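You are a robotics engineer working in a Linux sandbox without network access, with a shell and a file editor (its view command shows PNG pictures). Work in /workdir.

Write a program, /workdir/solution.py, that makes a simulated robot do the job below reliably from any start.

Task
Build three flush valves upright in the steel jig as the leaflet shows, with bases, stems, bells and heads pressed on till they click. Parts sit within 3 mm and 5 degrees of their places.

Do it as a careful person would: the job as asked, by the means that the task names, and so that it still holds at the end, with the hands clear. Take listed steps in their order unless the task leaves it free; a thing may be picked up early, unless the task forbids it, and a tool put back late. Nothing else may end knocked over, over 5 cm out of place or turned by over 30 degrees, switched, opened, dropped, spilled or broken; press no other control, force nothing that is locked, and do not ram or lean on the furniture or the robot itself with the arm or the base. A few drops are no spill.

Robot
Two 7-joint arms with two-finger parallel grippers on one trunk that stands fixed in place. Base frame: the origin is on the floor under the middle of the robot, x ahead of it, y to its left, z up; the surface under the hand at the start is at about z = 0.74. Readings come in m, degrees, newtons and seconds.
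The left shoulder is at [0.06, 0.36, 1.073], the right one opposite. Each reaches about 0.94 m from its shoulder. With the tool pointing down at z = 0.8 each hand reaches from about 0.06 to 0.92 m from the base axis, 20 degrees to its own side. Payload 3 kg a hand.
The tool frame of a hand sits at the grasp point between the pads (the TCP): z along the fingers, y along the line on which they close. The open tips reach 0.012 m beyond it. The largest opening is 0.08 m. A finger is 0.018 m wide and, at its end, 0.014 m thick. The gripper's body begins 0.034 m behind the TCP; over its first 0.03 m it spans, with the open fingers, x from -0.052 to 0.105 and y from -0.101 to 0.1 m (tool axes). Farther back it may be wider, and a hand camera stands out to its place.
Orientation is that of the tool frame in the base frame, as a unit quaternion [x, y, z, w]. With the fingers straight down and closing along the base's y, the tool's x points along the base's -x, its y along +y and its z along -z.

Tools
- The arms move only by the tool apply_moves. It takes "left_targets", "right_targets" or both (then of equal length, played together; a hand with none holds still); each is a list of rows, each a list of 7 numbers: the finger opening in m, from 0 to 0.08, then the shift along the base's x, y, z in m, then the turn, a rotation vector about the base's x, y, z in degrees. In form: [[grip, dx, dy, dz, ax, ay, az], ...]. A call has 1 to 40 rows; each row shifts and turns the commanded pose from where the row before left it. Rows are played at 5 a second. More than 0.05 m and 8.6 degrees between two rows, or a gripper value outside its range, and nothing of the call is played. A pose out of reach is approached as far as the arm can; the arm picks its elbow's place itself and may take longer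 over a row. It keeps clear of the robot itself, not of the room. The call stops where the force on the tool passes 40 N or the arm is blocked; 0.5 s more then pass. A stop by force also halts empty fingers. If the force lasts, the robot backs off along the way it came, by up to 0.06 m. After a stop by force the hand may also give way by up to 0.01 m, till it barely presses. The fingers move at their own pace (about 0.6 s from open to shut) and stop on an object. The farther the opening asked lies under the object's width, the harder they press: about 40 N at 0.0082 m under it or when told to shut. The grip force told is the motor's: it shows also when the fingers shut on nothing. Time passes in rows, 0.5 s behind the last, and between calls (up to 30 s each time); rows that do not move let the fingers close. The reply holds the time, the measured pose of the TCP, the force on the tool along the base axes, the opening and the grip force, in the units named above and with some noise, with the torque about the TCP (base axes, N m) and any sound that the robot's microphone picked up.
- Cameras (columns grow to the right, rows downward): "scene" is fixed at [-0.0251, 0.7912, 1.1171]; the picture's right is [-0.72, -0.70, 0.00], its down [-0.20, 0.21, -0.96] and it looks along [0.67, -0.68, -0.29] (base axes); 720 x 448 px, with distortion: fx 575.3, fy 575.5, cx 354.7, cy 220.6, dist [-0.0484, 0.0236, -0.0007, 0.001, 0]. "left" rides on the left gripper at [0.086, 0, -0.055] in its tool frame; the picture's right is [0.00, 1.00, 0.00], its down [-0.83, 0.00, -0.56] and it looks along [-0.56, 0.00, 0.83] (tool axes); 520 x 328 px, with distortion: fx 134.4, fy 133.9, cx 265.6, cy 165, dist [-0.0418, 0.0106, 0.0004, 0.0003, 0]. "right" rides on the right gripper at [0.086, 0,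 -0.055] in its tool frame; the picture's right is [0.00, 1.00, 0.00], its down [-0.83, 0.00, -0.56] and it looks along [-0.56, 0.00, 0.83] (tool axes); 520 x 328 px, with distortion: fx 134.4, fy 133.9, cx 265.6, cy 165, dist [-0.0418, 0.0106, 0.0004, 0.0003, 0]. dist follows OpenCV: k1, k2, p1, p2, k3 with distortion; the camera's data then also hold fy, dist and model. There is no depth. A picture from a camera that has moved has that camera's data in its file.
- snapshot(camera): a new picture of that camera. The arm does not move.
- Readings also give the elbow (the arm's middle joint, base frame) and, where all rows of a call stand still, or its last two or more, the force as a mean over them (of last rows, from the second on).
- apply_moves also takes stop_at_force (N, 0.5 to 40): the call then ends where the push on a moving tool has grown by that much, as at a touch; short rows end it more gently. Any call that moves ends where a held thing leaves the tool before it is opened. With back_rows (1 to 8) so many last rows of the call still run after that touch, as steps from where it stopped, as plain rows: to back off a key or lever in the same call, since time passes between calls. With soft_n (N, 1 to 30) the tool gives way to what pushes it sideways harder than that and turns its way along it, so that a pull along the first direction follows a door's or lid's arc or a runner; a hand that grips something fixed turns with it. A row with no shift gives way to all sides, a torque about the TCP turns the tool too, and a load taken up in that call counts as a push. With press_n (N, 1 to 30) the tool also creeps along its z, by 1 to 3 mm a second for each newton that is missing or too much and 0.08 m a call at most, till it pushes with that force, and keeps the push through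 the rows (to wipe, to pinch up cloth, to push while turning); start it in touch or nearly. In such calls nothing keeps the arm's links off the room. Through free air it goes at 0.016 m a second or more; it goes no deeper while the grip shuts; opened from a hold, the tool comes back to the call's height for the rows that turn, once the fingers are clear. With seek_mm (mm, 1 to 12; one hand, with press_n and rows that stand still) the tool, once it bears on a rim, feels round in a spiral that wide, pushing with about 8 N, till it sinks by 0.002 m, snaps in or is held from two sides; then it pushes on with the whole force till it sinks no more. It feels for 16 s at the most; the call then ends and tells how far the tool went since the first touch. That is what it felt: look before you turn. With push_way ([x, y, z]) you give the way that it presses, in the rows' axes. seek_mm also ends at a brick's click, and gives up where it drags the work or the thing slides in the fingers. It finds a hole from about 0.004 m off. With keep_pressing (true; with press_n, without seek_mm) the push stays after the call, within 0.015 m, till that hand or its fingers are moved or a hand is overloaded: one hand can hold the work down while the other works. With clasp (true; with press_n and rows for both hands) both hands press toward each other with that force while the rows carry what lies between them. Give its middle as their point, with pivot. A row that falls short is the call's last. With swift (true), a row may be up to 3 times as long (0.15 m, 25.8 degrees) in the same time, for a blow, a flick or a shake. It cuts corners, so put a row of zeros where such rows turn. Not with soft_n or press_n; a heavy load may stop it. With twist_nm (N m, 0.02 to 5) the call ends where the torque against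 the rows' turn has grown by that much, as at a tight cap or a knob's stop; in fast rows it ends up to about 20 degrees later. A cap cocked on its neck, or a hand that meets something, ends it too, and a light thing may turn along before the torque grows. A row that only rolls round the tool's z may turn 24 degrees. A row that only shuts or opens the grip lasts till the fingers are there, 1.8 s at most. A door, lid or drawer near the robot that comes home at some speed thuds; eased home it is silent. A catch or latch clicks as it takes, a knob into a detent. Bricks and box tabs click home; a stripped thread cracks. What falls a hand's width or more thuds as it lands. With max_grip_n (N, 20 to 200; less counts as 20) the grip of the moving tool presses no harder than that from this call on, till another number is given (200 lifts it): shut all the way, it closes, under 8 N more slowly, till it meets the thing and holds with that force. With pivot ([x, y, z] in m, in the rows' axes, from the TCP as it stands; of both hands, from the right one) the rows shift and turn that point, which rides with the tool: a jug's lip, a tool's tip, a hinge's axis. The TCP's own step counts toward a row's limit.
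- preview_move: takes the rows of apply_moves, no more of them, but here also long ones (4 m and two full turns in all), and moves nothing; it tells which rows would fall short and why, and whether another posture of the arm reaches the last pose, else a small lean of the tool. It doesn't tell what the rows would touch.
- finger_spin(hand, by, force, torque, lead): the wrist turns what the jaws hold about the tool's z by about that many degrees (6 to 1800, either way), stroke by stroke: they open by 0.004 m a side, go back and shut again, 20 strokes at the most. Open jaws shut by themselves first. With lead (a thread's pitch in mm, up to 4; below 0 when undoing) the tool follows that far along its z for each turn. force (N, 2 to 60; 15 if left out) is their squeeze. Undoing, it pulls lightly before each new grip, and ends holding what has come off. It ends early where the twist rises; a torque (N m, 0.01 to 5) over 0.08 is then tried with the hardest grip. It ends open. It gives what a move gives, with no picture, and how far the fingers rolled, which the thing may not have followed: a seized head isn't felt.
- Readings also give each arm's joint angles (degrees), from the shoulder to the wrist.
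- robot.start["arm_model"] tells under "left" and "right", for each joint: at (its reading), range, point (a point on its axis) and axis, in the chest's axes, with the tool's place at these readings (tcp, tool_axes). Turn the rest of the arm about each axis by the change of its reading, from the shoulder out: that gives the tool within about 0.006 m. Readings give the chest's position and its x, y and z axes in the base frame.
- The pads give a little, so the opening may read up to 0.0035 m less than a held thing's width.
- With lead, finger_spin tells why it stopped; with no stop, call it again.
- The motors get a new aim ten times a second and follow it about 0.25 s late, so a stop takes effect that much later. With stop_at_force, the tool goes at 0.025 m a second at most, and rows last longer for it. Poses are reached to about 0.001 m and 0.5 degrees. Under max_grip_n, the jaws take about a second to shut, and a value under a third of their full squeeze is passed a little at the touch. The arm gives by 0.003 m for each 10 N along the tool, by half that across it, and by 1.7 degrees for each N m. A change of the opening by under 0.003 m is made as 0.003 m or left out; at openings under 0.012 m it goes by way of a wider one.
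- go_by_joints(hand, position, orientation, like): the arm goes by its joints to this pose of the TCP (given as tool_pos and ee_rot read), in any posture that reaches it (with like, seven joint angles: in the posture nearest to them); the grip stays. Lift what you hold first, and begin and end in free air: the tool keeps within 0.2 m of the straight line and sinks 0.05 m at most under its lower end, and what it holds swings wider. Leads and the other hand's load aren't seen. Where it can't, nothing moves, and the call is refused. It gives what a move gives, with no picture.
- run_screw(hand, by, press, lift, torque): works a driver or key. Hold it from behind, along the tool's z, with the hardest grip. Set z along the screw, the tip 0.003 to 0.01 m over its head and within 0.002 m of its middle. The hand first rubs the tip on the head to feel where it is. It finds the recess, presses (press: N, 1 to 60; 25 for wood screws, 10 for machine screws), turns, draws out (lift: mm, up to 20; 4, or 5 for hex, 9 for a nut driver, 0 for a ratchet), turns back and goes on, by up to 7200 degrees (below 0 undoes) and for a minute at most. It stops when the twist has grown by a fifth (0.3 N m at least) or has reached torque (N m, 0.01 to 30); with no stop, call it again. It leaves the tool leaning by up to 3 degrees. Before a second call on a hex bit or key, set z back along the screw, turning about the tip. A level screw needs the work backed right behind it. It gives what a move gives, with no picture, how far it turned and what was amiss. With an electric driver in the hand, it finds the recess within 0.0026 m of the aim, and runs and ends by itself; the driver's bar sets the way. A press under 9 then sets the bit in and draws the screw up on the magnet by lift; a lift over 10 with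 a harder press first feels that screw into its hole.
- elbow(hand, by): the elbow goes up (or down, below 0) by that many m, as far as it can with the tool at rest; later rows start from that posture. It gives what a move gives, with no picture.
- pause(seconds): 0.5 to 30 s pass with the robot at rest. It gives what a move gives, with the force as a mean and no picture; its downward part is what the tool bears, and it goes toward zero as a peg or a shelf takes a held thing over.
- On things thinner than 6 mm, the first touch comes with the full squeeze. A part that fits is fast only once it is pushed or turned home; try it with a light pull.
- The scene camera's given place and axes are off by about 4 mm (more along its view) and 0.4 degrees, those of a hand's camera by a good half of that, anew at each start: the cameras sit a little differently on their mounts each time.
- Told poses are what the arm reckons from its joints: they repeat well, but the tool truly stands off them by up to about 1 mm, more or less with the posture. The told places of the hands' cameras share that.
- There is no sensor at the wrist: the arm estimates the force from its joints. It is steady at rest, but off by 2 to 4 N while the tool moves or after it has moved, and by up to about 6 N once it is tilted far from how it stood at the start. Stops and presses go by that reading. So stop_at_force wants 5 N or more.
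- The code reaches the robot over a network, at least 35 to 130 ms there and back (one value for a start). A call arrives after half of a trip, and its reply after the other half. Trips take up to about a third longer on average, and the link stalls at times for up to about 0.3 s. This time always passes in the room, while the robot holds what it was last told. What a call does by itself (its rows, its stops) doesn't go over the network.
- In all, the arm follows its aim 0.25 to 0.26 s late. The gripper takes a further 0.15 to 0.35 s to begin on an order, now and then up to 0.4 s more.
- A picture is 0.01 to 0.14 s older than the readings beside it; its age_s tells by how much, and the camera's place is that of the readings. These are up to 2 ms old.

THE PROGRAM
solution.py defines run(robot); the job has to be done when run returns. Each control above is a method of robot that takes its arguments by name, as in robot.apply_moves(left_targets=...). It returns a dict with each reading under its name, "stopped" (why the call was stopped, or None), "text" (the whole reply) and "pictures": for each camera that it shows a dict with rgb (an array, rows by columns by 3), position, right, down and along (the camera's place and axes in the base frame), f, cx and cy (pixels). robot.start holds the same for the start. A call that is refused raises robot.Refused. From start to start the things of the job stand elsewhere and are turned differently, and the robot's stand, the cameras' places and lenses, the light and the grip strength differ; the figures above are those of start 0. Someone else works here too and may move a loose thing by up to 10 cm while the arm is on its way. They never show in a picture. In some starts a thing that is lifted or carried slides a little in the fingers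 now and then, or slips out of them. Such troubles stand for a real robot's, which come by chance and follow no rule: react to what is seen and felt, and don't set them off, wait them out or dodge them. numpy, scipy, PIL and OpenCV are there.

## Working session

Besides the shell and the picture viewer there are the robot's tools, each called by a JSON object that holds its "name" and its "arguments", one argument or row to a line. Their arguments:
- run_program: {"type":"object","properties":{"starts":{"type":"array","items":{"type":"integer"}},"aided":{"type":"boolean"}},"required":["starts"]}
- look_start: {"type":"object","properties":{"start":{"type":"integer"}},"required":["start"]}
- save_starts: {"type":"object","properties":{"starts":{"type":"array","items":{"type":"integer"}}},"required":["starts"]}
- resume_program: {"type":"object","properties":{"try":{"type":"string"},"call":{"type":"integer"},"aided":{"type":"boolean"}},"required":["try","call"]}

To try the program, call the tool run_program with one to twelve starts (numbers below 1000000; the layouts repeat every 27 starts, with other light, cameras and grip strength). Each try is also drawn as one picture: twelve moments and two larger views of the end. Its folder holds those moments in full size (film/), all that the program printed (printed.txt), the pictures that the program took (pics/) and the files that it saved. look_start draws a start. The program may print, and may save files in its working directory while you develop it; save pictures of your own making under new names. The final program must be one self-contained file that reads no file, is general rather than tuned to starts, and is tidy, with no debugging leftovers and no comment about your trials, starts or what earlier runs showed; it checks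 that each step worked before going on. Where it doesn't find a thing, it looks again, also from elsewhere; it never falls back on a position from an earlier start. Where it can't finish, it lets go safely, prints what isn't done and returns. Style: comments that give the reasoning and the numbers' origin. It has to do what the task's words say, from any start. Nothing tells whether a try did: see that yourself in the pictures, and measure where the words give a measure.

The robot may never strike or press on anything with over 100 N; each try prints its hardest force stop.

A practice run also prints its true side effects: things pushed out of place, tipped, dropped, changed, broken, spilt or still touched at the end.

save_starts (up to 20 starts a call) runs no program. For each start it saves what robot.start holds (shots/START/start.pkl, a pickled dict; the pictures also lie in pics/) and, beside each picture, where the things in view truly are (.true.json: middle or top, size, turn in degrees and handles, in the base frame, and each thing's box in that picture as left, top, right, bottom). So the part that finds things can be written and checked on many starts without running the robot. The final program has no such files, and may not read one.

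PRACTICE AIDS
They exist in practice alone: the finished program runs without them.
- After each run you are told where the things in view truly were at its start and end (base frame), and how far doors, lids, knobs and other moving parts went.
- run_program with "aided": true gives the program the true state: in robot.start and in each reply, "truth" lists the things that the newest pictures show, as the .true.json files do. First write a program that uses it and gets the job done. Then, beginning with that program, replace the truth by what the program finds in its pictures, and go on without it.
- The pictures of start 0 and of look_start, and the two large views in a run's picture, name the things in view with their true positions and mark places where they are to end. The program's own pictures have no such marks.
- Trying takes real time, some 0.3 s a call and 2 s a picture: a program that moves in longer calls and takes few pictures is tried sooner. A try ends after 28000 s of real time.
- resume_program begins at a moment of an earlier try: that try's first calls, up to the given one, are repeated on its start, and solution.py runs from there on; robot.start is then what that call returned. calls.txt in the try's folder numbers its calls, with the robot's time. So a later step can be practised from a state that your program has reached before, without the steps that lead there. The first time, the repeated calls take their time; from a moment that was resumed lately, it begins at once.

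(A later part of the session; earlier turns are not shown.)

```bash
cd /workdir && cat src/g_grasp.py src/l_plan.py
```

```text
# ---------------------------------------------------------------- the hand and its grasps

def balls(xs, ys, zs, radius):
    return [(*centre, radius) for centre in itertools.product(xs, ys, zs)]


# The gripper without its fingers as balls (x, y, z, radius in mm, tool axes): palm, sides, camera, its strut, wrist.
PALM = np.array(balls((-11, 11), np.linspace(-93, 93, 15), [-44], 8) + balls([0], np.linspace(-79, 79, 9), [-60], 22)
                + balls([0], np.linspace(-76, 76, 7), [-86], 27) + balls((-13, 13), (-95, 95), (-60, -80, -100), 9)
                + balls([-36], [0], (-61, -73), 18) + [(94, 0, -68, 20), (75, 0, -82, 13), (57, 0, -91, 12), (40, 0, -97, 12)]
                + [(0, -95, -120, 16), (0, 58, -133, 34)] + balls([0], [0], (-130, -165, -200), 48)) * MM
FINGER = np.array(balls((-4.5, 4.5), (4.5, 9.5), (7.5, -3), 4.5) + [(0, 13, -15, 10), (0, 15, -28, 12)]) * MM
PALM_GAP = 3 * MM                               # kept between the gripper's body and anything else


def hand_balls(gap):
    """The whole gripper at an opening, or at each of many."""
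    finger = FINGER + np.multiply.outer(gap, [0, 0.5, 0, 0])[..., None, :]
    palm = np.broadcast_to(PALM + [0, 0, 0, PALM_GAP], np.shape(gap) + PALM.shape)
    return np.concatenate([palm, finger, finger * [1, -1, 1, 1]], -2)


def moved(T, spheres):
    """Balls carried by poses."""
    centres = carry(T, spheres[..., :3])
    return np.concatenate([centres, np.broadcast_to(spheres[..., 3:], centres.shape[:-1] + (1,))], -1)


def grasp(width, height, pitch, cost, short=0, spin=0, x=0, play=18, roll=0):
    """The tool in a part's frame. Pitch 0 comes from the top; above 0 the camera is on the side of the foot.

    The TCP stays `short` mm before the point (x, 0, height), so that the palm clears a thick part."""
    R = turn(Z, spin) @ turn(Y, -pitch) @ DOWN @ turn(Z, roll)
    return pose((np.array([x, 0, height]) - short * R[:, 2]) * MM, R), width * MM, cost, min((width + play) * MM, OPEN)


def both(*pitches):
    return sorted({sign * pitch for pitch in pitches for sign in (-1, 1)})


def grasp_table(kind, grasps):
    """Those of the grasps that keep the palm off the part itself."""
    T, width, cost, opening = map(np.array, zip(*grasps))
    palm = moved(T, PALM)
    free = (kind.distance(palm[..., :3], True) - palm[..., 3]).min(1) > 2 * MM
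    return SimpleNamespace(pose=T[free], width=width[free], cost=cost[free], opening=opening[free])


GRASPS = {kind: grasp_table(kind, grasps) for kind, grasps in {
    # Flat parts are pinched by the rim with the very tips, so that they can be let go close above their seats.
    WASHER: [grasp(64, 13, 0, 0)] + [grasp(64, 0.5, p, 1.5, 12) for p in both(25)],
    SEAL: [grasp(58, 10.5, 0, 0), grasp(58, 12.7, 0, 1)] + [grasp(58, -1.5, p, 1.5, 12) for p in both(25)],
    # A base is held by its top ring, the fingers against the flange; by its tail only to lay it over.
    BASE: [grasp(67, 89, 0, 0)] + [grasp(67, 85, p, 2, 4) for p in both(90)] + [grasp(67, 85, p, 2.5, 7) for p in both(78)]
          + [grasp(46, 22, p, 4) for p in both(75, 90, 105, 120, 140, 160)],
    STEM: [grasp(24, 214, 0, 0.2)]
          + [grasp(24, h, p, 0.3 + abs(h - 115) / 130 + short / 12, short) for h in range(102, 230, 18) for short in (1, 6)
             for p in both(30, 45, 60, 75, 90, 105, 120, 135)]
          + [grasp(54, h, p, 0.3 + (short - 2) / 8, short) for h in (44, 58, 72) for short in (2, 8) for p in both(45, 60, 75, 90, 105, 120, 135)]
          + [grasp(61, 56, 90, 2, 27, play=14, roll=roll) for roll in (-90, 90)],       # by the float's end faces, to fetch it from afar
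    BELL: [grasp(67, 94, p, abs(p) / 100) for p in both(0, 20, 40)]
          + [grasp(67, h, p, abs(h - 75) / 100, 6) for h in (45, 60, 75, 88) for p in both(60, 67, 75, 82, 90, 105, 120)],
    # A head is held by its sleeve beside the loop; one that lies on its side, across sleeve and loop or by its ends.
    HEAD: [grasp(31, h, p, abs(p) / 60 + abs(s) / 60 + (h - 17) / 6, 0, s + flip)
           for h in (17, 22) for p in both(0, 20, 40) for s in both(0, 30) for flip in (0, 180)]
          + [grasp(62, 15, p, 2, short, s, 16) for p in both(45, 60, 75, 90) for s in both(74, 106) for short in (3.5, 6)]
          + [grasp(28, 15, 90, 3, 1, s, roll=roll) for s in both(74, 106) for roll in (-90, 90)],
}.items()}


class World:
    """Everything that a hand must keep clear of."""

    def __init__(self):
        self.things, self.arms, self.floor, self.wall = [Thing(BODY, pose(TABLE * Z))], [], TABLE, np.inf
        self.shunned = []                       # tool poses that led to trouble

    def without(self, *things):
        other = copy.copy(self)
        other.things = [thing for thing in self.things if thing not in things]
        return other

    def including(self, *things):
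        other = copy.copy(self)
        other.things = self.things + list(things)
        return other

    def clearance(self, spheres, own=None):
        """Least distance of each set of balls (..., n, 4) from the bench, the wall, the things and the other arm."""
        points, radii = spheres[..., :3].reshape(-1, 3), spheres[..., 3].ravel()
        d = np.minimum(points[:, 2] - self.floor, self.wall - points[:, 0])
        squares = dot(points, points)
        bodies = [(t.middle, t.shape.radius, t) for t in self.things] + [(*arm.bounds(), arm) for arm in self.arms if arm is not own]
        for middle, radius, body in bodies:
            near = np.flatnonzero(squares - points @ (2 * middle) + middle @ middle < (radius + radii + 0.04) ** 2)
            if len(near):
                d[near] = np.minimum(d[near], body.distance(points[near], radii[near] + 0.04))
        return np.minimum((d - radii).reshape(spheres.shape[:-1]).min(-1), 0.04)
# ---------------------------------------------------------------- planning

FREE_AIR = 0.025                                # clearance for the fast moves by joints
SPINS = turn(Z, np.arange(0, 360, 10))
ELBOW_ROOM = Shape("elbow room", [Turned([0, 0, 170, 0, 170, 200, 0, 200])], 50)


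def tightness(clearance):
    return 2 * np.clip(1 - clearance / 0.014, 0, 1) ** 2


def best_postures(arm, world, T, tries=4):
    """The easiest collision-free posture for each pose, and its cost; infinite where there is none."""
    q, reached = arm.postures(T, tries)
    cost = np.full(reached.shape, np.inf)
    free = world.clearance(arm.links(q[reached]), arm)
    cost[reached] = np.where(free > 0.008, arm.strain(q[reached]) + tightness(free / 2), np.inf)
    return q[np.arange(len(T)), cost.argmin(1)], cost.min(1)


def holds(arm, world, kind, place, table=None, like=None):
    """All ways for the open hand to stand around a part at a place, the cheapest first. `world` is without the part.

    With `like`, only the grasps that these other holds use are tried."""
    table = table or GRASPS[kind]
    spins = pose(np.zeros(3), SPINS if kind.round else SPINS[:1])
    number = np.arange(len(table.pose)) if like is None else np.unique([hold.number for hold in like])
    number, T = np.repeat(number, len(spins)), (place @ spins @ table.pose[number, None]).reshape(-1, 4, 4)
    keep = (axis(T)[:, 2] < 0.1) & (norm(pos(T) - 0.21 * axis(T) - arm.points[0]) < 0.81) & (moved(T, PALM[-12:])[..., 2].min(1) > TABLE + 0.015)
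    if not keep.any():
        return []
    number, T = number[keep], T[keep]
    hand = moved(T, hand_balls(table.opening)[number])
    palm, fingers = world.clearance(hand[:, :len(PALM)], arm), world.clearance(hand[:, len(PALM):], arm)
    keep = (palm > 0) & (fingers > 0.2 * MM)
    if not keep.any():
        return []
    number, T = number[keep], T[keep]
    q, cost = best_postures(arm, world, T)
    cost += (tightness(palm) + (1.2 if kind in (STEM, BELL) else 0.5) * tightness(2 * fingers))[keep] + table.cost[number] / 2
    failures = sum((norm(pos(T) - pos(bad)) < 0.02) & (np.sum(rot(T) * rot(bad), (1, 2)) > 2.8) for bad in world.shunned)     # within 25 degrees
    cost += np.where(failures < 2, 2 * failures, np.inf)
    return [Hold(arm, world, Thing(kind, place), table, number[i], T[i], q[i], cost[i]) for i in np.argsort(cost) if cost[i] < np.inf]


class Hold:
    """The hand around a part, with its ways from there into free air."""

    def __init__(self, arm, world, part, table, number, T, q, cost):
        self.arm, self.world, self.part, self.number, self.pose, self.q, self.cost = arm, world, part, number, T, q, cost
        self.width, self.opening, self.grip = table.width[number], table.opening[number], inv(T) @ part.pose

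    def empty(self):
        """The open hand comes and goes above the part's top, so that it clears the part even if that has been moved."""
        top = min(TABLE + 0.15, (moved(self.part.pose, self.part.shape.skin) @ [0, 0, 1, 1]).max() + 0.03)
        return way_out(self.arm, self.world.including(self.part), self.pose, self.q, self.opening, empty_leads(self.pose), over=top)

    def lifting(self):
        return way_out(self.arm, self.world, self.pose, self.q, self.width, loaded_leads(self.pose, self.part.pose), self.load)

    def lowering(self):
        return way_out(self.arm, self.world, self.pose, self.q, self.width, [[0.02 * Z]], self.load, snug=True)

    @property
    def load(self):
        return moved(self.grip, self.part.shape.skin)

    @property
    def to_take(self):
        """The cost with the ways in and out; infinite where one is barred."""
        return self.cost + self.empty.cost + self.lifting.cost if self.empty and self.lifting else np.inf

    @property
    def to_put(self):
        return self.cost + self.empty.cost + self.lowering.cost if self.empty and self.lowering else np.inf


def way_out(arm, world, T, q, gap, leads, load=None, snug=False, over=TABLE):
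    """The cheapest way from a tool pose into free air: along one of the leads, then straight up, if possible to `over`.

    `load` are the balls of a held part, which may not get deeper into anything than it starts, unless it is `snug` in a seat."""
    best, lowest = None, (moved(T, hand_balls(gap)) @ [0, 0, 1, -1]).min()
    for rank, lead in enumerate(leads):
        corners = np.cumsum([np.zeros(3), *lead, 0.3 * Z], 0)
        shifts = np.vstack([np.zeros(3)] + [np.linspace(a, b, int(norm(b - a) / 0.013) + 2)[1:] for a, b in zip(corners, corners[1:])])
        path = shifted(T, shifts)
        hand = world.clearance(moved(path, hand_balls(gap)), arm)
        part = hand if load is None else world.clearance(moved(path, load), arm)
        sound = (hand > min(hand[0], MM) - 0.7 * MM) & (snug | (part > min(part[0], 0) - 2.5 * MM))
        past_lead = np.arange(len(path)) >= np.argmin(norm(shifts - corners[-2]))
        free = np.where(np.logical_and.accumulate(sound) & past_lead, np.minimum(hand, part), -1)
        low = 0.02 * np.maximum(over - lowest - shifts[:, 2], 0)
        count = 1 + np.argmax(np.minimum(free, FREE_AIR + 3 * MM) - low)
        if free[count - 1] < 0.012:
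            continue
        track, reached = (a[0] for a in arm.follow(path[None, :count], q[None]))
        links = world.clearance(arm.links(track), arm)
        free = np.where(reached & np.logical_and.accumulate(links > 0.005), np.minimum(free[:count], links), -1)
        end = np.argmax(np.minimum(free, FREE_AIR) - low[:count])
        if free[end] < 0.012:
            continue
        cost = 0.4 * rank + 0.5 * tightness(hand[min(3, end):end + 1].min()) + tightness(free[end] / 2) + arm.strain(track[:end + 1]).max() - arm.strain(q)
        if best is None or cost < best.cost:
            turning = [shifted(T, c) for c in corners[1:-1] if norm(c - shifts[end]) > 1e-6]
            best = SimpleNamespace(poses=turning + [path[end]], q=track[end], cost=cost)
        if best.cost < 0.4 * (rank + 1):
            break
    return best


def empty_leads(T):
    """Open fingers slide off a part along their own length, or slanting upward."""
    slant = unit(Z - dot(Z, axis(T, 1)) * axis(T, 1))
    return [[-0.06 * axis(T)], [0.06 * unit(slant - axis(T))], [0.06 * slant], [-0.11 * axis(T)]]


def loaded_leads(T, place):
    """A part is lifted straight up; one that lies under or against something is first drawn out."""
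    level = unit(axis(place) * [1, 1, 0])
    if norm(axis(place)[:2]) < 0.15:
        return [[0.02 * Z]]
    across = np.cross(Z, level)
    return [[0.02 * Z], [0.05 * unit(Z - axis(T))]] + [[0.008 * Z, length * way] for length in (0.06, 0.13) for way in (-level, level, across, -across)]


def route(arm, world, start, goal, load, rounds=1):
    """Postures from start to goal with free joint moves between them, staying low; None if there are none."""
    def free(q):
        return np.minimum(world.clearance(moved(arm.forward(q)[0], load), arm), world.clearance(arm.links(q), arm))

    def sound(q):
        """Near an end that is itself tight, less room has to do."""
        return free(q) >= np.minimum(FREE_AIR, (tight + 0.03 * np.abs(q[:, None] - stops[:2]).max(2)).min(1))

    @functools.cache
    def passable(i, k):
        line = np.linspace(stops[i], stops[k], int(np.abs(stops[i] - stops[k]).max() / 0.03) + 2)
        return sound(line[::4]).all() and sound(line).all()

    def shortest():
        """The shortest chain of stops; its legs are checked only once they are wanted."""
        height = pos(arm.forward(stops)[0])[:, 2] - TABLE
        costs = cdist(stops, stops) + 3 * (height + height[:, None]) + 0.3
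        for _ in range(300):
            before, legs = dijkstra(costs, indices=1, return_predecessors=True)[1], [(0, 0)]
            if before[0] < 0:
                break
            while legs[-1][1] != 1:
                legs.append((legs[-1][1], before[legs[-1][1]]))
            barred = next((leg for leg in legs[1:] if not passable(*leg)), None)
            if barred is None:
                return [stops[k] for _, k in legs[1:]]
            costs[barred] = costs[barred[::-1]] = np.inf
        return None

    stops = np.array([start, goal])
    tight = free(stops) - 3 * MM
    if passable(0, 1):
        return [goal]

    # Stops are sought where the arm has just been, above both ends and the middle, and scattered about all these.
    seeds = np.array([start, goal, (start + goal) / 2, arm.home])
    track, reached = arm.follow(shifted(arm.forward(seeds)[0][:, None], np.outer(np.arange(14) * 0.025, Z)), seeds)
    likely = np.vstack([seeds[2:], *arm.trail[-8:], track[:, 1::2][reached[:, 1::2]]])
    for spread in (0.25, 0.35, 0.5, 0.35, 0.5)[:rounds]:
        more = np.vstack([likely, arm.rng.choice(likely, 70) + arm.rng.normal(0, spread, (70, 7))])
        more = more[((more > arm.low + 0.15) & (more < arm.high - 0.15)).all(1)]
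        stops = np.vstack([stops[:2], more[sound(more)]])
        passable.cache_clear()
        if way := shortest():
            return way
    return None


def by_grasp(found):
    """The first four holds of each grasp."""
    groups = {}
    for hold in found:
        groups.setdefault(hold.number, []).append(hold)
    return {number: group[:4] for number, group in groups.items()}


def plan_move(picks, places, limit=np.inf):
    """The best pair of holds that takes a part from one place to another with a single grasp, or None."""
    places = by_grasp(places)
    options = [(pick.cost + place.cost, 0.15 * np.abs(pick.q - place.q).max(), pick, place)
               for number, group in by_grasp(picks).items() for pick in group for place in places.get(number, [])]
    best, tried = None, set()
    for least, swing, pick, place in sorted(options, key=lambda option: sum(option[:2])):
        if least + swing > limit - 0.3 or len(tried) > 80:
            break
        tried |= {pick, place} if pick.to_take < np.inf else {pick}
        if pick.to_take < limit and (cost := pick.to_take + place.to_put + swing) < limit:
            if route(pick.arm, pick.world, pick.lifting.q, place.lowering.q, np.vstack([hand_balls(pick.width), pick.load])):
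                best, limit = SimpleNamespace(pick=pick, place=place, cost=cost), cost
    return best


def free_places(kind, world, spots, arm):
    """Ways to put a part down on the bare bench at these spots: upright before lying, the roomiest and handiest first."""
    things = world.without()
    things.floor = -np.inf
    for lay in kind.lays:
        poses = (pose(spots[:, None], turn(Z, np.arange(0, 360, 15))) @ lay).reshape(-1, 4, 4)
        body = moved(poses, kind.core)
        inside = np.minimum(body[..., :2] - spots[:, :2].min(0), spots[:, :2].max(0) - body[..., :2]).min((1, 2))
        keep = (things.clearance(body) > 0.015) & (inside > -0.01)
        poses, body = poses[keep], body[keep]
        elbow_room = things.clearance(body * [1, 1, 0, 0] + [0, 0, TABLE + 0.1, 0.06])
        handy = np.abs(norm((body[..., :3].mean(1) - arm.points[0])[:, :2]) - 0.53)
        risk = (4 - 2 * abs(lay[2, 2])) * np.maximum(0.05 - inside[keep], 0)            # of rolling or toppling off the bench
        yield from distinct(kind, poses[np.argsort(handy - 4 * elbow_room + risk)], 150 if kind is STEM else 60, 0.02 + 0.3 * kind.radius)


class Planner:
    """Chooses the next move among the things of a world. The idle arm is taken to be parked."""

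    def __init__(self, world, loose, spots):
        self.arms, self.world, self.loose, self.spots = world.arms, world.without(), loose, spots
        self.world.arms = []

    def place_held(self, arm, goals):
        """A hold at the first of the goals that the arm can reach with the part as it now sits in the fingers."""
        table = SimpleNamespace(pose=inv(arm.held.pose)[None], width=[arm.gap], cost=np.zeros(1), opening=np.array([arm.held.opening]))
        for goal in goals:
            for hold in sorted(holds(arm, self.world, arm.held.shape, goal, table)[:8], key=lambda hold: hold.to_put):
                if hold.to_put < np.inf and route(arm, self.world, arm.q, hold.lowering.q, arm.load()):
                    return hold
        return None

    def direct(self, parts, goal, world=None):
        """The best move of one of these parts straight to the goal."""
        world, best = world or self.world, None
        for arm in self.arms:
            places = holds(arm, world.without(*parts), parts[0].shape, goal) if parts else []
            for part in parts if places else ():
                move = plan_move(holds(arm, world.without(part), part.shape, part.pose), places, best.cost if best else np.inf)
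                if move:
                    best, best.part = move, part
        return best

    @staticmethod
    def picks(arm, world, part):
        """Some holds by which the part can be lifted."""
        groups = by_grasp(holds(arm, world.without(part), part.shape, part.pose))
        found = sorted(itertools.chain(*groups.values()), key=lambda hold: hold.cost)
        return list(itertools.islice((hold for hold in found[:80] if hold.to_take < np.inf), 30))

    def aside(self, part, goal=None, avoid=()):
        """A move of the part to a free place on the bench: one from which it can go to the goal, if that is given."""
        around, moves = self.world.without(part), []
        for arm in self.arms:
            picks, count = self.picks(arm, self.world, part), len(moves)
            for place in free_places(part.shape, self.world.including(*avoid), self.spots, arm) if picks else ():
                move = plan_move(picks, holds(arm, around, part.shape, place, like=picks))
                onward = move and (goal is None or self.direct([Thing(part.shape, place)], goal, around))
                if onward:
                    move.part, move.cost = part, move.cost + (0 if goal is None else onward.cost) + 0.2 * (len(moves) - count)
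                    moves.append(move)
                    if len(moves) == count + 4:
                        break
        return min(moves, key=lambda move: move.cost, default=None)

    def unblock(self, part):
        """A move that takes a neighbour out of the way of the hand that is to pick up the part."""
        def free(gone):
            return any(self.picks(arm, self.world.without(*gone), part) for arm in self.arms)

        gone = sorted((other for other in self.loose if other is not part and norm(other.middle - part.middle) < 0.3),
                      key=lambda other: -norm(other.middle - part.middle))
        if not free(gone):
            return None
        for other in list(gone):
            if free(rest := [thing for thing in gone if thing is not other]):
                gone = rest
        around_part = Thing(ELBOW_ROOM, pose(part.middle * [1, 1, 0] + TABLE * Z))
        return next(filter(None, (self.aside(other, avoid=[around_part]) for other in gone[::-1])), None)

    def towards(self, parts, goal):
        """The next move that gets one of the parts nearer to the goal, and whether it arrives."""
        if move := self.direct(parts, goal):
            return move, True
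        steps = itertools.chain((self.aside(part, goal) for part in parts), map(self.unblock, parts), map(self.aside, parts))
        return next(filter(None, steps), None), False
```

```bash
cd /workdir && cat src/m_arm.py devtail.py lab.py; cat t41.py; cat tr.sh
```

```text
# ---------------------------------------------------------------- moving an arm

class Trouble(Exception):
    """A step went wrong; the hand is to be freed and the place looked at again."""


class Hindrance(Trouble):
    """A step can't go as planned, but nothing was touched."""


class Arm(Chain):
    """One arm: its readings, its camera and its moves."""

    def __init__(self, robot, side):
        super().__init__(robot.start["arm_model"][side], np.array(robot.start["chest position"]))
        self.robot, self.side, self.sign = robot, side, 1 if side == "left" else -1
        self.mount = Mount(1.5, 0.2)
        self.grip, self.held = OPEN, None       # the opening asked for; the held part's shape and pose in the tool's frame
        self.clicks, self.trail, self.rng = 0, [], np.random.default_rng(0)
        self.read(robot.start)
        self.first_view = View(robot.start["pictures"][side], self.mount, self.gap)
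        self.pads = carry(inv(self.first_view.told) @ self.pose, PADS)
        self.park = pose([0.3, 0.62 * self.sign, 1.16], DOWN)
        q, reached = self.postures(self.park[None], 12)
        self.home = min(q[reached], key=self.strain)

    def read(self, reply):
        def reading(name):
            return np.array(reply[f"{self.side}_{name}"])
        self.pose = pose(reading("tool_pos"), Rotation.from_quat(reading("ee_rot")).as_matrix())
        self.q, self.force = np.radians(reading("joint angles")), reading("wrist_force")
        self.gap, self.squeeze = float(reading("finger_gap")), float(reading("finger_force"))
        self.body = np.vstack([self.links(self.q[None])[0], moved(self.pose, self.load())])
        return reply

    @property
    def parked(self):
        return norm(pos(self.pose) - pos(self.park)) < 0.02

    @property
    def part(self):
        """The held part, where it is now."""
        return Thing(self.held.shape, self.pose @ self.held.pose)

    @property
    def hand(self):
        return Thing(hand_shape(self.gap), self.pose)

    def bounds(self):
        middle = self.body[:, :3].mean(0)
        return middle, (norm(self.body[:, :3] - middle) + self.body[:, 3]).max()

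    def distance(self, points, reach):
        return (cdist(points, self.body[:, :3]) - self.body[:, 3]).min(1)

    def load(self):
        """Balls of the hand and of what it holds, in the tool's frame."""
        hand = hand_balls(self.gap)
        return np.vstack([hand, moved(self.held.pose, self.held.shape.skin)]) if self.held else hand

    def call(self, control, may_stop=False, **arguments):
        """Use a control, and check by its reply that the move went through and the part is still held."""
        try:
            reply = self.read(control(**arguments))
        except self.robot.Refused as refusal:
            raise Hindrance(f"a move was refused ({refusal})") from None
        self.clicks += bool(re.search(r"heard:.*(snap|click)", reply["text"]))
        stopped = reply["stopped"] or ""
        if self.held and (self.squeeze < 1.5 or self.gap < self.held.width - 0.006 or "left the tool" in stopped):
            name, self.held = self.held.shape.name, None
            raise Trouble(f"the {name} slipped out of the fingers")
        if stopped and not may_stop and "left the tool" not in stopped:
            raise Trouble(f"a move was stopped ({stopped})")
        return reply

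    def rows(self, rows, **options):
        rows = [[float(self.grip), *map(float, row)] for row in rows]
        return self.call(self.robot.apply_moves, **{f"{self.side}_targets": rows}, **options)

    def line(self, T, step=0.02, **options):
        """Straight to a pose, `step` metres a row."""
        shift, turning = pos(T) - pos(self.pose), np.degrees(rotvec(rot(T) @ rot(self.pose).T))
        count = int(np.clip(np.ceil(max(norm(shift) / step, norm(turning) / 5)), 1, 40))
        return self.rows([np.r_[shift, turning] / count] * count, **options)

    def feel(self, T, newtons=9, step=0.005):
        """Slowly to a pose. Tells whether something stopped the hand on the way."""
        return bool(self.line(T, step, stop_at_force=newtons, may_stop=True)["stopped"])

    def settle(self, T, point=np.zeros(3)):
        """Correct the last millimetre, till a point of the tool's frame is where the pose T has it."""
        for _ in range(3):
            error = carry(T, point[None])[0] - carry(self.pose, point[None])[0]
            if norm(error) < 0.4 * MM:
                break
            self.rows([np.r_[error, 0, 0, 0]])

    def fingers(self, opening):
        self.grip = float(np.clip(opening, 0, OPEN))
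        self.rows(np.zeros((2, 6)))

    def hop(self, goal, T=None, splits=3):
        """One move by joints. It is halved where it would stray or sink more than the robot allows, or is refused;
        a short piece that is still refused goes by rows."""
        line = self.forward(np.linspace(self.q, goal, 21))[0]
        p, T = pos(line), line[-1] if T is None else T
        if not splits or (norm(p - np.linspace(p[0], p[-1], 21)).max() < 0.13 and p[:, 2].min() > p[[0, -1], 2].min() - 0.03):
            with contextlib.suppress(Hindrance):
                return self.call(self.robot.go_by_joints, hand=self.side, position=pos(T).tolist(),
                                 orientation=Rotation.from_matrix(rot(T)).as_quat().tolist(), like=np.degrees(goal).tolist())
        if not splits:
            return self.line(T)
        self.hop((self.q + goal) / 2, None, splits - 1)
        return self.hop(goal, T, splits - 1)

    def travel(self, world, goal, T):
        """Through free air to the tool pose T in the posture `goal`."""
        stops = route(self, world, self.q, goal, self.load(), 5)
        if stops is None:
            raise Hindrance("there is no free way for the arm")
        self.trail += [self.q, *stops[:-1]]
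        for q in stops[:-1]:
            self.hop(q)
        self.hop(goal, T)
        if norm(pos(self.pose) - pos(T)) > 0.006:
            raise Hindrance("the arm fell short")

    def go_home(self, world):
        self.travel(world, self.home, self.park)

    def in_free_air(self, world):
        return world.clearance(moved(self.pose, self.load()), self) > 0.01

    def reach(self, world, poses):
        """Go to the first of these tool poses that lies in free air and within reach. Tells whether there was one."""
        for T in poses[world.clearance(moved(poses, self.load()), self) > FREE_AIR][:30]:
            q, reached = self.postures(T[None], 10)
            q = q[reached][world.clearance(self.links(q[reached]), self) > FREE_AIR]
            if len(q):
                with contextlib.suppress(Hindrance):
                    self.travel(world, min(q, key=lambda q: self.strain(q) + 0.4 * np.abs(q - self.q).max()), T)
                    return True
        return False

    def look(self):
        """A picture, once the hand has come to rest."""
        self.call(self.robot.pause, seconds=0.5)
        return View(self.robot.snapshot(camera=self.side)["pictures"][self.side], self.mount, self.gap)
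import time, pickle
np.set_printoptions(precision=1,suppress=True,linewidth=220)
DEV=SimpleNamespace(t0=time.time(),n=0,truth=[],clock=0,log=open('log.txt','w'),calls=0,reply={},tries='',bench=None)
_run=run
_bi=Bench.__init__
def _binit(self,robot): _bi(self,robot); DEV.bench=self
Bench.__init__=_binit
def run(robot):
    def wrap(name):
        f=getattr(robot,name)
        def g(**k):
            DEV.calls+=1
            try: r=f(**k)
            except robot.Refused as e: DEV.calls-=1; note('REFUSED',name,str(e)[:100],np.array(k.get('position',0))*1e3,np.array(k.get('like',0))); raise
            t=r.get('truth')
            if t: DEV.truth=t['things'] if isinstance(t,dict) else t
            if name!='snapshot': DEV.reply=r; DEV.clock=r.get('clock',0)
            h=[x for x in r['text'].split('\n') if 'heard' in x]
            if h: note('HEARD',name[:5],h[0][6:])
            if r['stopped'] and 'changed by as much' not in r['stopped']: note('STOPPED',name,r['stopped'][:200])
            return r
        setattr(robot,name,g)
    for n in('snapshot','apply_moves','go_by_joints','pause'): wrap(n)
    DEV.robot=robot
    try: _run(robot)
    except Exception:
        import traceback; print(traceback.format_exc()[-700:]); note('CRASH',traceback.format_exc())
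    note('end','real %d s'%(time.time()-DEV.t0))
def terr(t):
    c=[x for x in DEV.truth if t.shape.name in x['name']]
    if not c: return ''
    x=min(c,key=lambda x:norm(t.middle-x['centre'])); return 'err%s/%d'%((t.middle-x['centre'])*1e3,x['tilt']) if norm(t.middle-x['centre'])<.1 else ''
def draw(view,things,k=1.5):
    im=cv2.resize(view.rgb[:,:,::-1],None,fx=k,fy=k,interpolation=cv2.INTER_CUBIC)
    for t in things:
        for v,p,tg in visible_edges(t,[view],things+[a.hand for a in DEV.bench.arms if a.held]):
            P=carry(t.pose,p);o,s,*_=view.measure(P,tg@rot(t.pose).T,2*MM)
            for u,oo,ss in zip(view.project(P)[1],o,s):
                cv2.circle(im,tuple(np.round(((u+.5)*k-.5)*16).astype(int)),12,(0,255,0) if abs(oo)<1 and ss>1.2 else (0,0,255),-1,cv2.LINE_AA,4)
    return im
def state(views=(),things=(),**more):
    b=DEV.bench; T=lambda t:(t.shape.name,t.pose)
    return dict(world=[T(t) for t in b.world.things],loose=[T(t) for t in b.loose],things=[T(t) for t in things],truth=DEV.truth,call=DEV.calls,
      arms={a.side:dict(q=a.q,pose=a.pose,gap=a.gap,held=a.held and T(a.held),error=a.mount.error,expected=a.mount.expected,doubt=a.mount.doubt,bench=np.median(a.mount.bench)) for a in b.arms},
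      views=[dict(told=v.told,focal=v.focal,centre=v.centre,dist=v.dist,png=cv2.imencode('.png',v.rgb)[1],open=np.packbits(v.open),error=v.mount.error,bench=np.median(v.mount.bench)) for v in views],**more)
def save(tag,views,things,show=-1,**more):
    DEV.n+=1; cv2.imwrite('d%03d_%s.jpg'%(DEV.n,tag),draw(views[show],things)); pickle.dump(state(views,things,**more),open('s%03d.pkl'%DEV.n,'wb')); return '#%d'%DEV.n
def delta(A,B,R=np.eye(3)): return np.r_[(pos(A)-pos(B))@R*1e3,np.degrees(rotvec(rot(A)@rot(B).T))@R]
def gd(h):
    T=inv(h.grip); return '%s h%d p%d%s'%(h.arm.side,T[2,3]*1e3,-np.sign(T[2,0]+1e-9)*angle(-Z,axis(T)),'E'*int(abs(T[2,1])>.5))
def sup(t): return 'sup %.2f/%d'%(t.support,t.seen)
def unspun(t,ref): return pose(pos(t.pose),frame(axis(t.pose),axis(ref,0))) if t.shape.round else t.pose
def note(tag,*a):
    if tag=='survey':
        b=a[0]; out=[(t.shape.name,round(float(t.support),2)) for t in b.loose if t.support<.5],len(b.loose),'jig',pos(b.jig.pose)[:2]*1e3,*[(x.mount.error-x.mount.expected)*[1e3,1e3,1e3,57,57,57] for x in b.arms]
    elif tag=='plan':
        p,arr=a; pickle.dump(state(),open('plan%04d.pkl'%DEV.calls,'wb'))
        out=('none',) if p is None else ('-----',p.part.shape.name,gd(p.pick),'cost %.1f'%p.cost,'' if arr else 'ASIDE to %s'%(p.place.part.middle[:2]*1e3),p.part.middle*1e3,'call %d real %d s'%(DEV.calls,time.time()-DEV.t0))
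    elif tag=='seen':
        job,part,views,planned,latest,count=a
        out=save(tag,views,[part],prior=planned),part.shape.name,'sup %.2f %.2f/%d'%(part.support,latest,count),delta(unspun(part,planned),planned),terr(part),DEV.tries
    elif tag=='grip':
        arm,part,T=a; out='gap %.1f'%(arm.gap*1e3),arm.squeeze,delta(arm.pose,T),arm.force
    elif tag=='tries':
        best,t=a
        alt=[x for x in t if apart(x.shape,x.pose,best.pose)>.002 and (x is t[0] or x.support>best.support-.04)]
        DEV.tries='L '*(best is not t[0])+' '.join('%s%.2f@%d'%('*'*(x is t[0]),x.support,apart(x.shape,x.pose,best.pose)*1e3) for x in alt[:3]); return
    elif tag=='held':
        arm,part,views=a; out=save(tag,views,[part],prior=arm.part.pose),part.shape.name,sup(part),delta(inv(arm.pose)@unspun(part,arm.part.pose),arm.held.pose),terr(part),DEV.tries,'W'*(len(views)-1)
    elif tag=='sight':
        arm,seen,part,views,shift=a; out=sup(seen),shift[:2]*1e3,terr(seen),'| held',delta(inv(arm.pose)@part.pose,arm.held.pose),terr(part),*[(v.mount.error-v.mount.expected)[:3]*1e3 for v in views[1:]]
    elif tag in('above','touch','press'):
        arm,seat=a; P=arm.pose@arm.held.pose; out=arm.held.shape.name,(pos(P)-pos(seat))*1e3,'F',arm.force,'STOP' if DEV.reply['stopped'] else ''
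    elif tag=='placed':
        arm,part,views,seat=a; out=save(tag,views,[part],prior=seat),part.shape.name,sup(part),delta(unspun(part,seat),seat),terr(part)
    elif tag=='inspect':
        part,views,off=a; out=save(tag,views,[part]),part.shape.name,sup(part),off*1e3,'tilt %.1f'%angle(axis(part.pose),Z),terr(part)
    elif tag=='head':
        part,views,seat=a; out=save(tag,views,[part]),sup(part),delta(part.pose,seat),terr(part),DEV.tries
    elif tag=='post':
        arm,h=a; out=('parked',) if arm.parked else ('dist %d'%(norm(pos(arm.pose@CAMERA)-pos(h.part.pose))*1e3),'along %.2f'%dot(unit(pos(arm.pose@CAMERA)-pos(h.part.pose)),axis(h.pose,1)))
    elif tag=='furniture':
        t,probe=a; out=t.shape.name,sup(probe),delta(probe.pose,t.pose)[[0,1,5]]
    elif tag=='check':
        part,probe,views=a
        if probe.support>.5 and apart(part.shape,part.pose,probe.pose)<.003: return
        out=part.shape.name,sup(probe),'moved %.1f'%(apart(part.shape,part.pose,probe.pose)*1e3),terr(probe)
    elif tag=='found':
        part,views=a; v=nearest(views,part.middle,1) or views; out=save(tag,views,[part],views.index(v[0])),part.shape.name,sup(part),part.middle*1e3,'tilt %d'%angle(axis(part.pose),Z),terr(part)
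    elif tag=='trouble':
        job,t=a; pickle.dump(state(),open('trouble%04d.pkl'%DEV.calls,'wb')); out='TROUBLE',t,'call',DEV.calls,pos(job.arm.pose)*1e3
    else: out=a
    print('%d'%DEV.clock,tag,*out,file=DEV.log,flush=True)
import glob,time,pickle,sys
for f in sorted(glob.glob('/workdir/src/*.py')): exec(compile(open(f).read(),f,'exec'))
import data
np.set_printoptions(precision=4,suppress=True,linewidth=200)
def loadviews(s):
    d=data.load(s); M={'left':Mount(2.5,.3),'right':Mount(2.5,.3),'scene':Mount(5,.45)}
    V=[View(c,M[c['hand']],.08) for c in d['views']]
    for v,c in zip(V,d['views']): v.hand=c['hand']
    sc=View(d['start']['pictures']['scene'],M['scene']); sc.hand='scene'
    return d,M,V,sc
def draw(view,things,k=2,crop=None,others=None):
    im=cv2.resize(view.rgb[:,:,::-1],None,fx=k,fy=k,interpolation=cv2.INTER_CUBIC)
    for t in things:
        for v,p,tg in visible_edges(t,[view],things if others is None else others):
            P=carry(t.pose,p);o,s,*_=view.measure(P,tg@rot(t.pose).T,2*MM)
            for u,oo,ss in zip(view.project(P)[1],o,s):
                c=(0,255,0) if abs(oo)<.7 and ss>1.2 else (0,0,255)
                cv2.circle(im,tuple(np.round(((u+.5)*k-.5)*16).astype(int)),int(8*k/2),c,-1,cv2.LINE_AA,4)
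    if crop is not None:
        u=(view.project(crop[0][None])[1][0]*k).astype(int);w=crop[1]
        im=cv2.copyMakeBorder(im,w,w,w,w,cv2.BORDER_CONSTANT);u=np.clip(u,0,[im.shape[1]-2*w,im.shape[0]-2*w]);im=im[u[1]:u[1]+2*w,u[0]:u[0]+2*w]
    return im
def sheet(ims,cols,out='/workdir/v/a.png'):
    ims=list(ims)
    while len(ims)%cols: ims.append(ims[0]*0)
    cv2.imwrite(out,np.vstack([np.hstack(ims[i:i+cols]) for i in range(0,len(ims),cols)]))
def alltruth(d):
    out=[]
    for t in [d['start']['truth']]+[c['truth'] for c in d['views']]:
        t=t['things'] if isinstance(t,dict) else t
        for x in t:
            if not any(x['name']==y['name'] and norm(np.subtract(x['centre'],y['centre']))<.008 for y in out): out.append(x)
    return out
def furnish(d,M,V):
    for h in('left','right'):
        st=d['start']; v0=View(st['pictures'][h],M[h],.08); T=pose(st[h+'_tool_pos'],Rotation.from_quat(st[h+'_ee_rot']).as_matrix())
        M[h].doubt=Mount(1.5,.2).doubt; M[h].align([v for v in V if v.hand==h],carry(inv(v0.told)@T,PADS))
    jig=find_furniture(JIG,d['J'],.02,[0],[V[3],V[14],V[25],V[26]])
    fit([jig],V[14:21]+V[25:],doubt=STANDING,mounts=[M['left'],M['right']],reaches=(6,4,3,2,2));J=pos(jig.pose)
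    R,L=V[:16],V[21:27];K=[jig]
    for sh,at,vs in((LEFT_MAT,(-.016,.32,0),L[:4]),(RIGHT_MAT,(-.018,-.32,0),[V[i] for i in(1,4,11,12)]),(LEAFLET,(.165,0,0),[V[i] for i in(3,7,10,13,23,25)]),(TRAY,(.222,-.66,0),[V[i] for i in(5,6,8,9,10,11)])):
        K.append(find_furniture(sh,J+at,.04,[-4,0,4],vs,K))
    return J,K,R,L
SHAPES={k.name:k for k in (*KINDS,JIG,LEFT_MAT,RIGHT_MAT,LEAFLET,TRAY)}
def loadworld(s,M=None):
    w=pickle.load(open(f'/workdir/v/w{s}.pkl','rb'))
    if M:
        for k in M: M[k].error=w['err'][k]
    return w['J'],[Thing(SHAPES[n],T) for n,T in w['things']]
def topmap(K,extra=(),k=330,label=''):
    im=np.full((int(.86*k),int(.92*k),3),40,np.uint8); J=pos(K[0].pose)
    px=lambda p:np.c_[(J[1]+.2-p[:,1])*k,(J[0]+.52-p[:,0])*k].astype(np.int32)
    for t in sorted(K,key=lambda t:(isinstance(t.shape,Kind),t.middle[2])):
        col={'stem':(0,200,255),'bell':(255,255,255),'head':(255,100,255)}.get(t.shape.name,(110,110,110))
        if t.shape is STEM and t.pose[2,2]>.3: col=(0,0,255)
        if t.shape is BELL and t.pose[2,2]>.8: col=(255,200,100)
        pts=np.concatenate([e[0][None] for p in t.shape.pieces for e in p.edges(.003)]+[np.linspace([0,0,0],[0,0,t.shape.high[2]],60)])
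        for u in px(carry(t.pose,pts)): cv2.circle(im,tuple(u),0,col)
    a=np.radians(np.arange(-90,90)); 
    for r in (.8,.89): cv2.polylines(im,[px(np.c_[.06+r*np.cos(a),-.36+r*np.sin(a)])],False,(0,120,0))
    for p,c in extra:
        for u in px(p): cv2.circle(im,tuple(u),0,c)
    cv2.putText(im,label,(2,14),0,.5,(0,255,0)); return im
# ---- loader for the run pickles
SHAPES.update(robot=BODY,cloth=CLOTH)
def _view(v,mounts):
    key=v['error'].tobytes()
    if key not in mounts:
        m=Mount(1.5,.2); m.error=m.expected=v['error']; m.bench=[v['bench']]; mounts[key]=m
    w=View.__new__(View); w.mount=mounts[key]; w.told,w.focal,w.centre,w.dist=v['told'],v['focal'],v['centre'],v['dist']
    w.rgb=cv2.imdecode(v['png'],1); w.open=np.unpackbits(v['open'])[:w.rgb.shape[0]*w.rgb.shape[1]].reshape(w.rgb.shape[:2])
    w.hue=np.log(cv2.GaussianBlur(w.rgb.astype(np.float32),(0,0),.8)+4)@np.float32([.95,-.63,-.32]); return w
def loadstate(run,start,n):
    f='/workdir/runs/%03d_start%d/'%(run,start)+(n if isinstance(n,str) else 's%03d.pkl'%n)
    d=pickle.load(open(f,'rb')); mounts={}
    s=SimpleNamespace(**d); TH=lambda l:[Thing(SHAPES[n],T) for n,T in l]
    s.world,s.things=TH(d['world']),TH(d['things']); s.views=[_view(v,mounts) for v in d['views']]
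    s.loose=[t for t in s.world if any(n==t.shape.name and np.allclose(T,t.pose) for n,T in d['loose'])]
    if s.things:
        p=s.things[0]; s.known=[t for t in s.world if not(t.shape is p.shape and norm(t.middle-p.middle)<.02)]
        s.holder=next((a for a in s.arms.values() if a['held']),None)
        if s.holder: s.known.append(Thing(hand_shape(s.holder['gap']),s.holder['pose']))
    return s
def terr(s,t):
    c=[x for x in s.truth if t.shape.name in x['name']]
    if not c: return np.full(3,np.nan)
    x=min(c,key=lambda x:norm(t.middle-x['centre'])); return (t.middle-x['centre'])*1e3 if norm(t.middle-x['centre'])<.1 else np.full(3,np.nan)
class FakeRobot:
    class Refused(Exception): pass
    def __init__(s,start): s.start=pickle.load(open('/workdir/shots/%d/start.pkl'%start,'rb'))
def loadbench(s,start):
    b=Bench(FakeRobot(start)); b.world.things=s.world; b.loose=s.loose; b.jig=next(t for t in s.world if t.shape is JIG); b.world.wall=b.jig.pose[0,3]+.46
    for a in b.arms:
        d=s.arms[a.side]; a.q,a.pose,a.gap=d['q'],d['pose'],d['gap']
        if d['held']: a.held=SimpleNamespace(shape=SHAPES[d['held'][0]],pose=d['held'][1],width=a.gap,opening=.08)
        a.body=np.vstack([a.links(a.q[None])[0],moved(a.pose,a.load())])
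    return b
def note(*a): pass
# a dropped part in each way of lying, somewhere near where it was taken: can the planner get it to its seat?
from t12 import *
cases={'base':[(180,0),(73,0),(90,0)],'bell':[(180,0),(93.8,0)],'head':[(90,74),(90,-74),(0,0)],'stem':[(95.7,0)],'washer':[(0,0)],'seal':[(0,0)]}
kinds=[k for k in KINDS if k.name in sys.argv]
for s in [int(a) for a in sys.argv[1:] if a.isdigit()]:
  for kind in kinds:
    for lay in cases[kind.name]:
        rng=np.random.default_rng(s*100+len(kind.name)+int(lay[0])+int(lay[1])+200)
        J,K,w,spots=mkworld(s); loose=[k for k in K if isinstance(k.shape,Kind)]; n=rng.integers(3)
        for k in KINDS:
            for i,y in enumerate(SOCKETS[::-1] if k in (WASHER,BASE,SEAL) else SOCKETS):
                seat=K[0].pose@pose(np.array([0,y,SEAT[k]])*MM,turn(Z,-90))
                if k is kind and i==n: break
                part=next(p for p in loose if p.shape is k); loose.remove(part); part.pose=seat
            if k is kind: break
        goal=shifted(seat,LIFT.get(kind,0)*MM*Z); part=next(p for p in loose if p.shape is kind); home=part.middle*[1,1,0]
        others=w.without(part); others.arms=[]; others.floor=-9
        for _ in range(500):
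            xy=home+np.r_[rng.normal(0,.05,2),0]; onmat=any(t.shape in (LEFT_MAT,RIGHT_MAT) and (np.abs(t.local(xy)[:2])<[.16,.14]).all() for t in K)
            T=pose(xy+.0062*onmat*Z,turn(Z,rng.uniform(0,360)))@kind.lying(*lay,0); P=carry(T,kind.dots)
            if xy[0]>J[0]-.22 and min(t.distance(P).min() for t in others.things)>-.0003: break
        part.pose=T; t0=time.time(); print(s,kind.name,lay,'sock',y,np.round(xy-J,2)[:2],end=' ')
        for _ in range(5):
            m,arr=Planner(w,loose,spots).towards([part],goal)
            if not m: print('NONE',end=' '); break
            if arr: print('OK',desc(m),end=' '); break
            print('[%s %s t%d]'%(m.part.shape.name[:4],desc(m),angle(axis(m.place.part.pose),Z)),end=' '); m.part.pose=m.place.part.pose
        print('%ds'%(time.time()-t0),flush=True)
#!/bin/bash
# tr.sh RUN START [before] [after]: log lines around troubles
grep -n -B${3:-4} -A${4:-1} -E "TROUBLE|CRASH|REFUSED" runs/$(printf %03d $1)_start$2/log.txt | cut -d- -f2- | cut -c1-175
```

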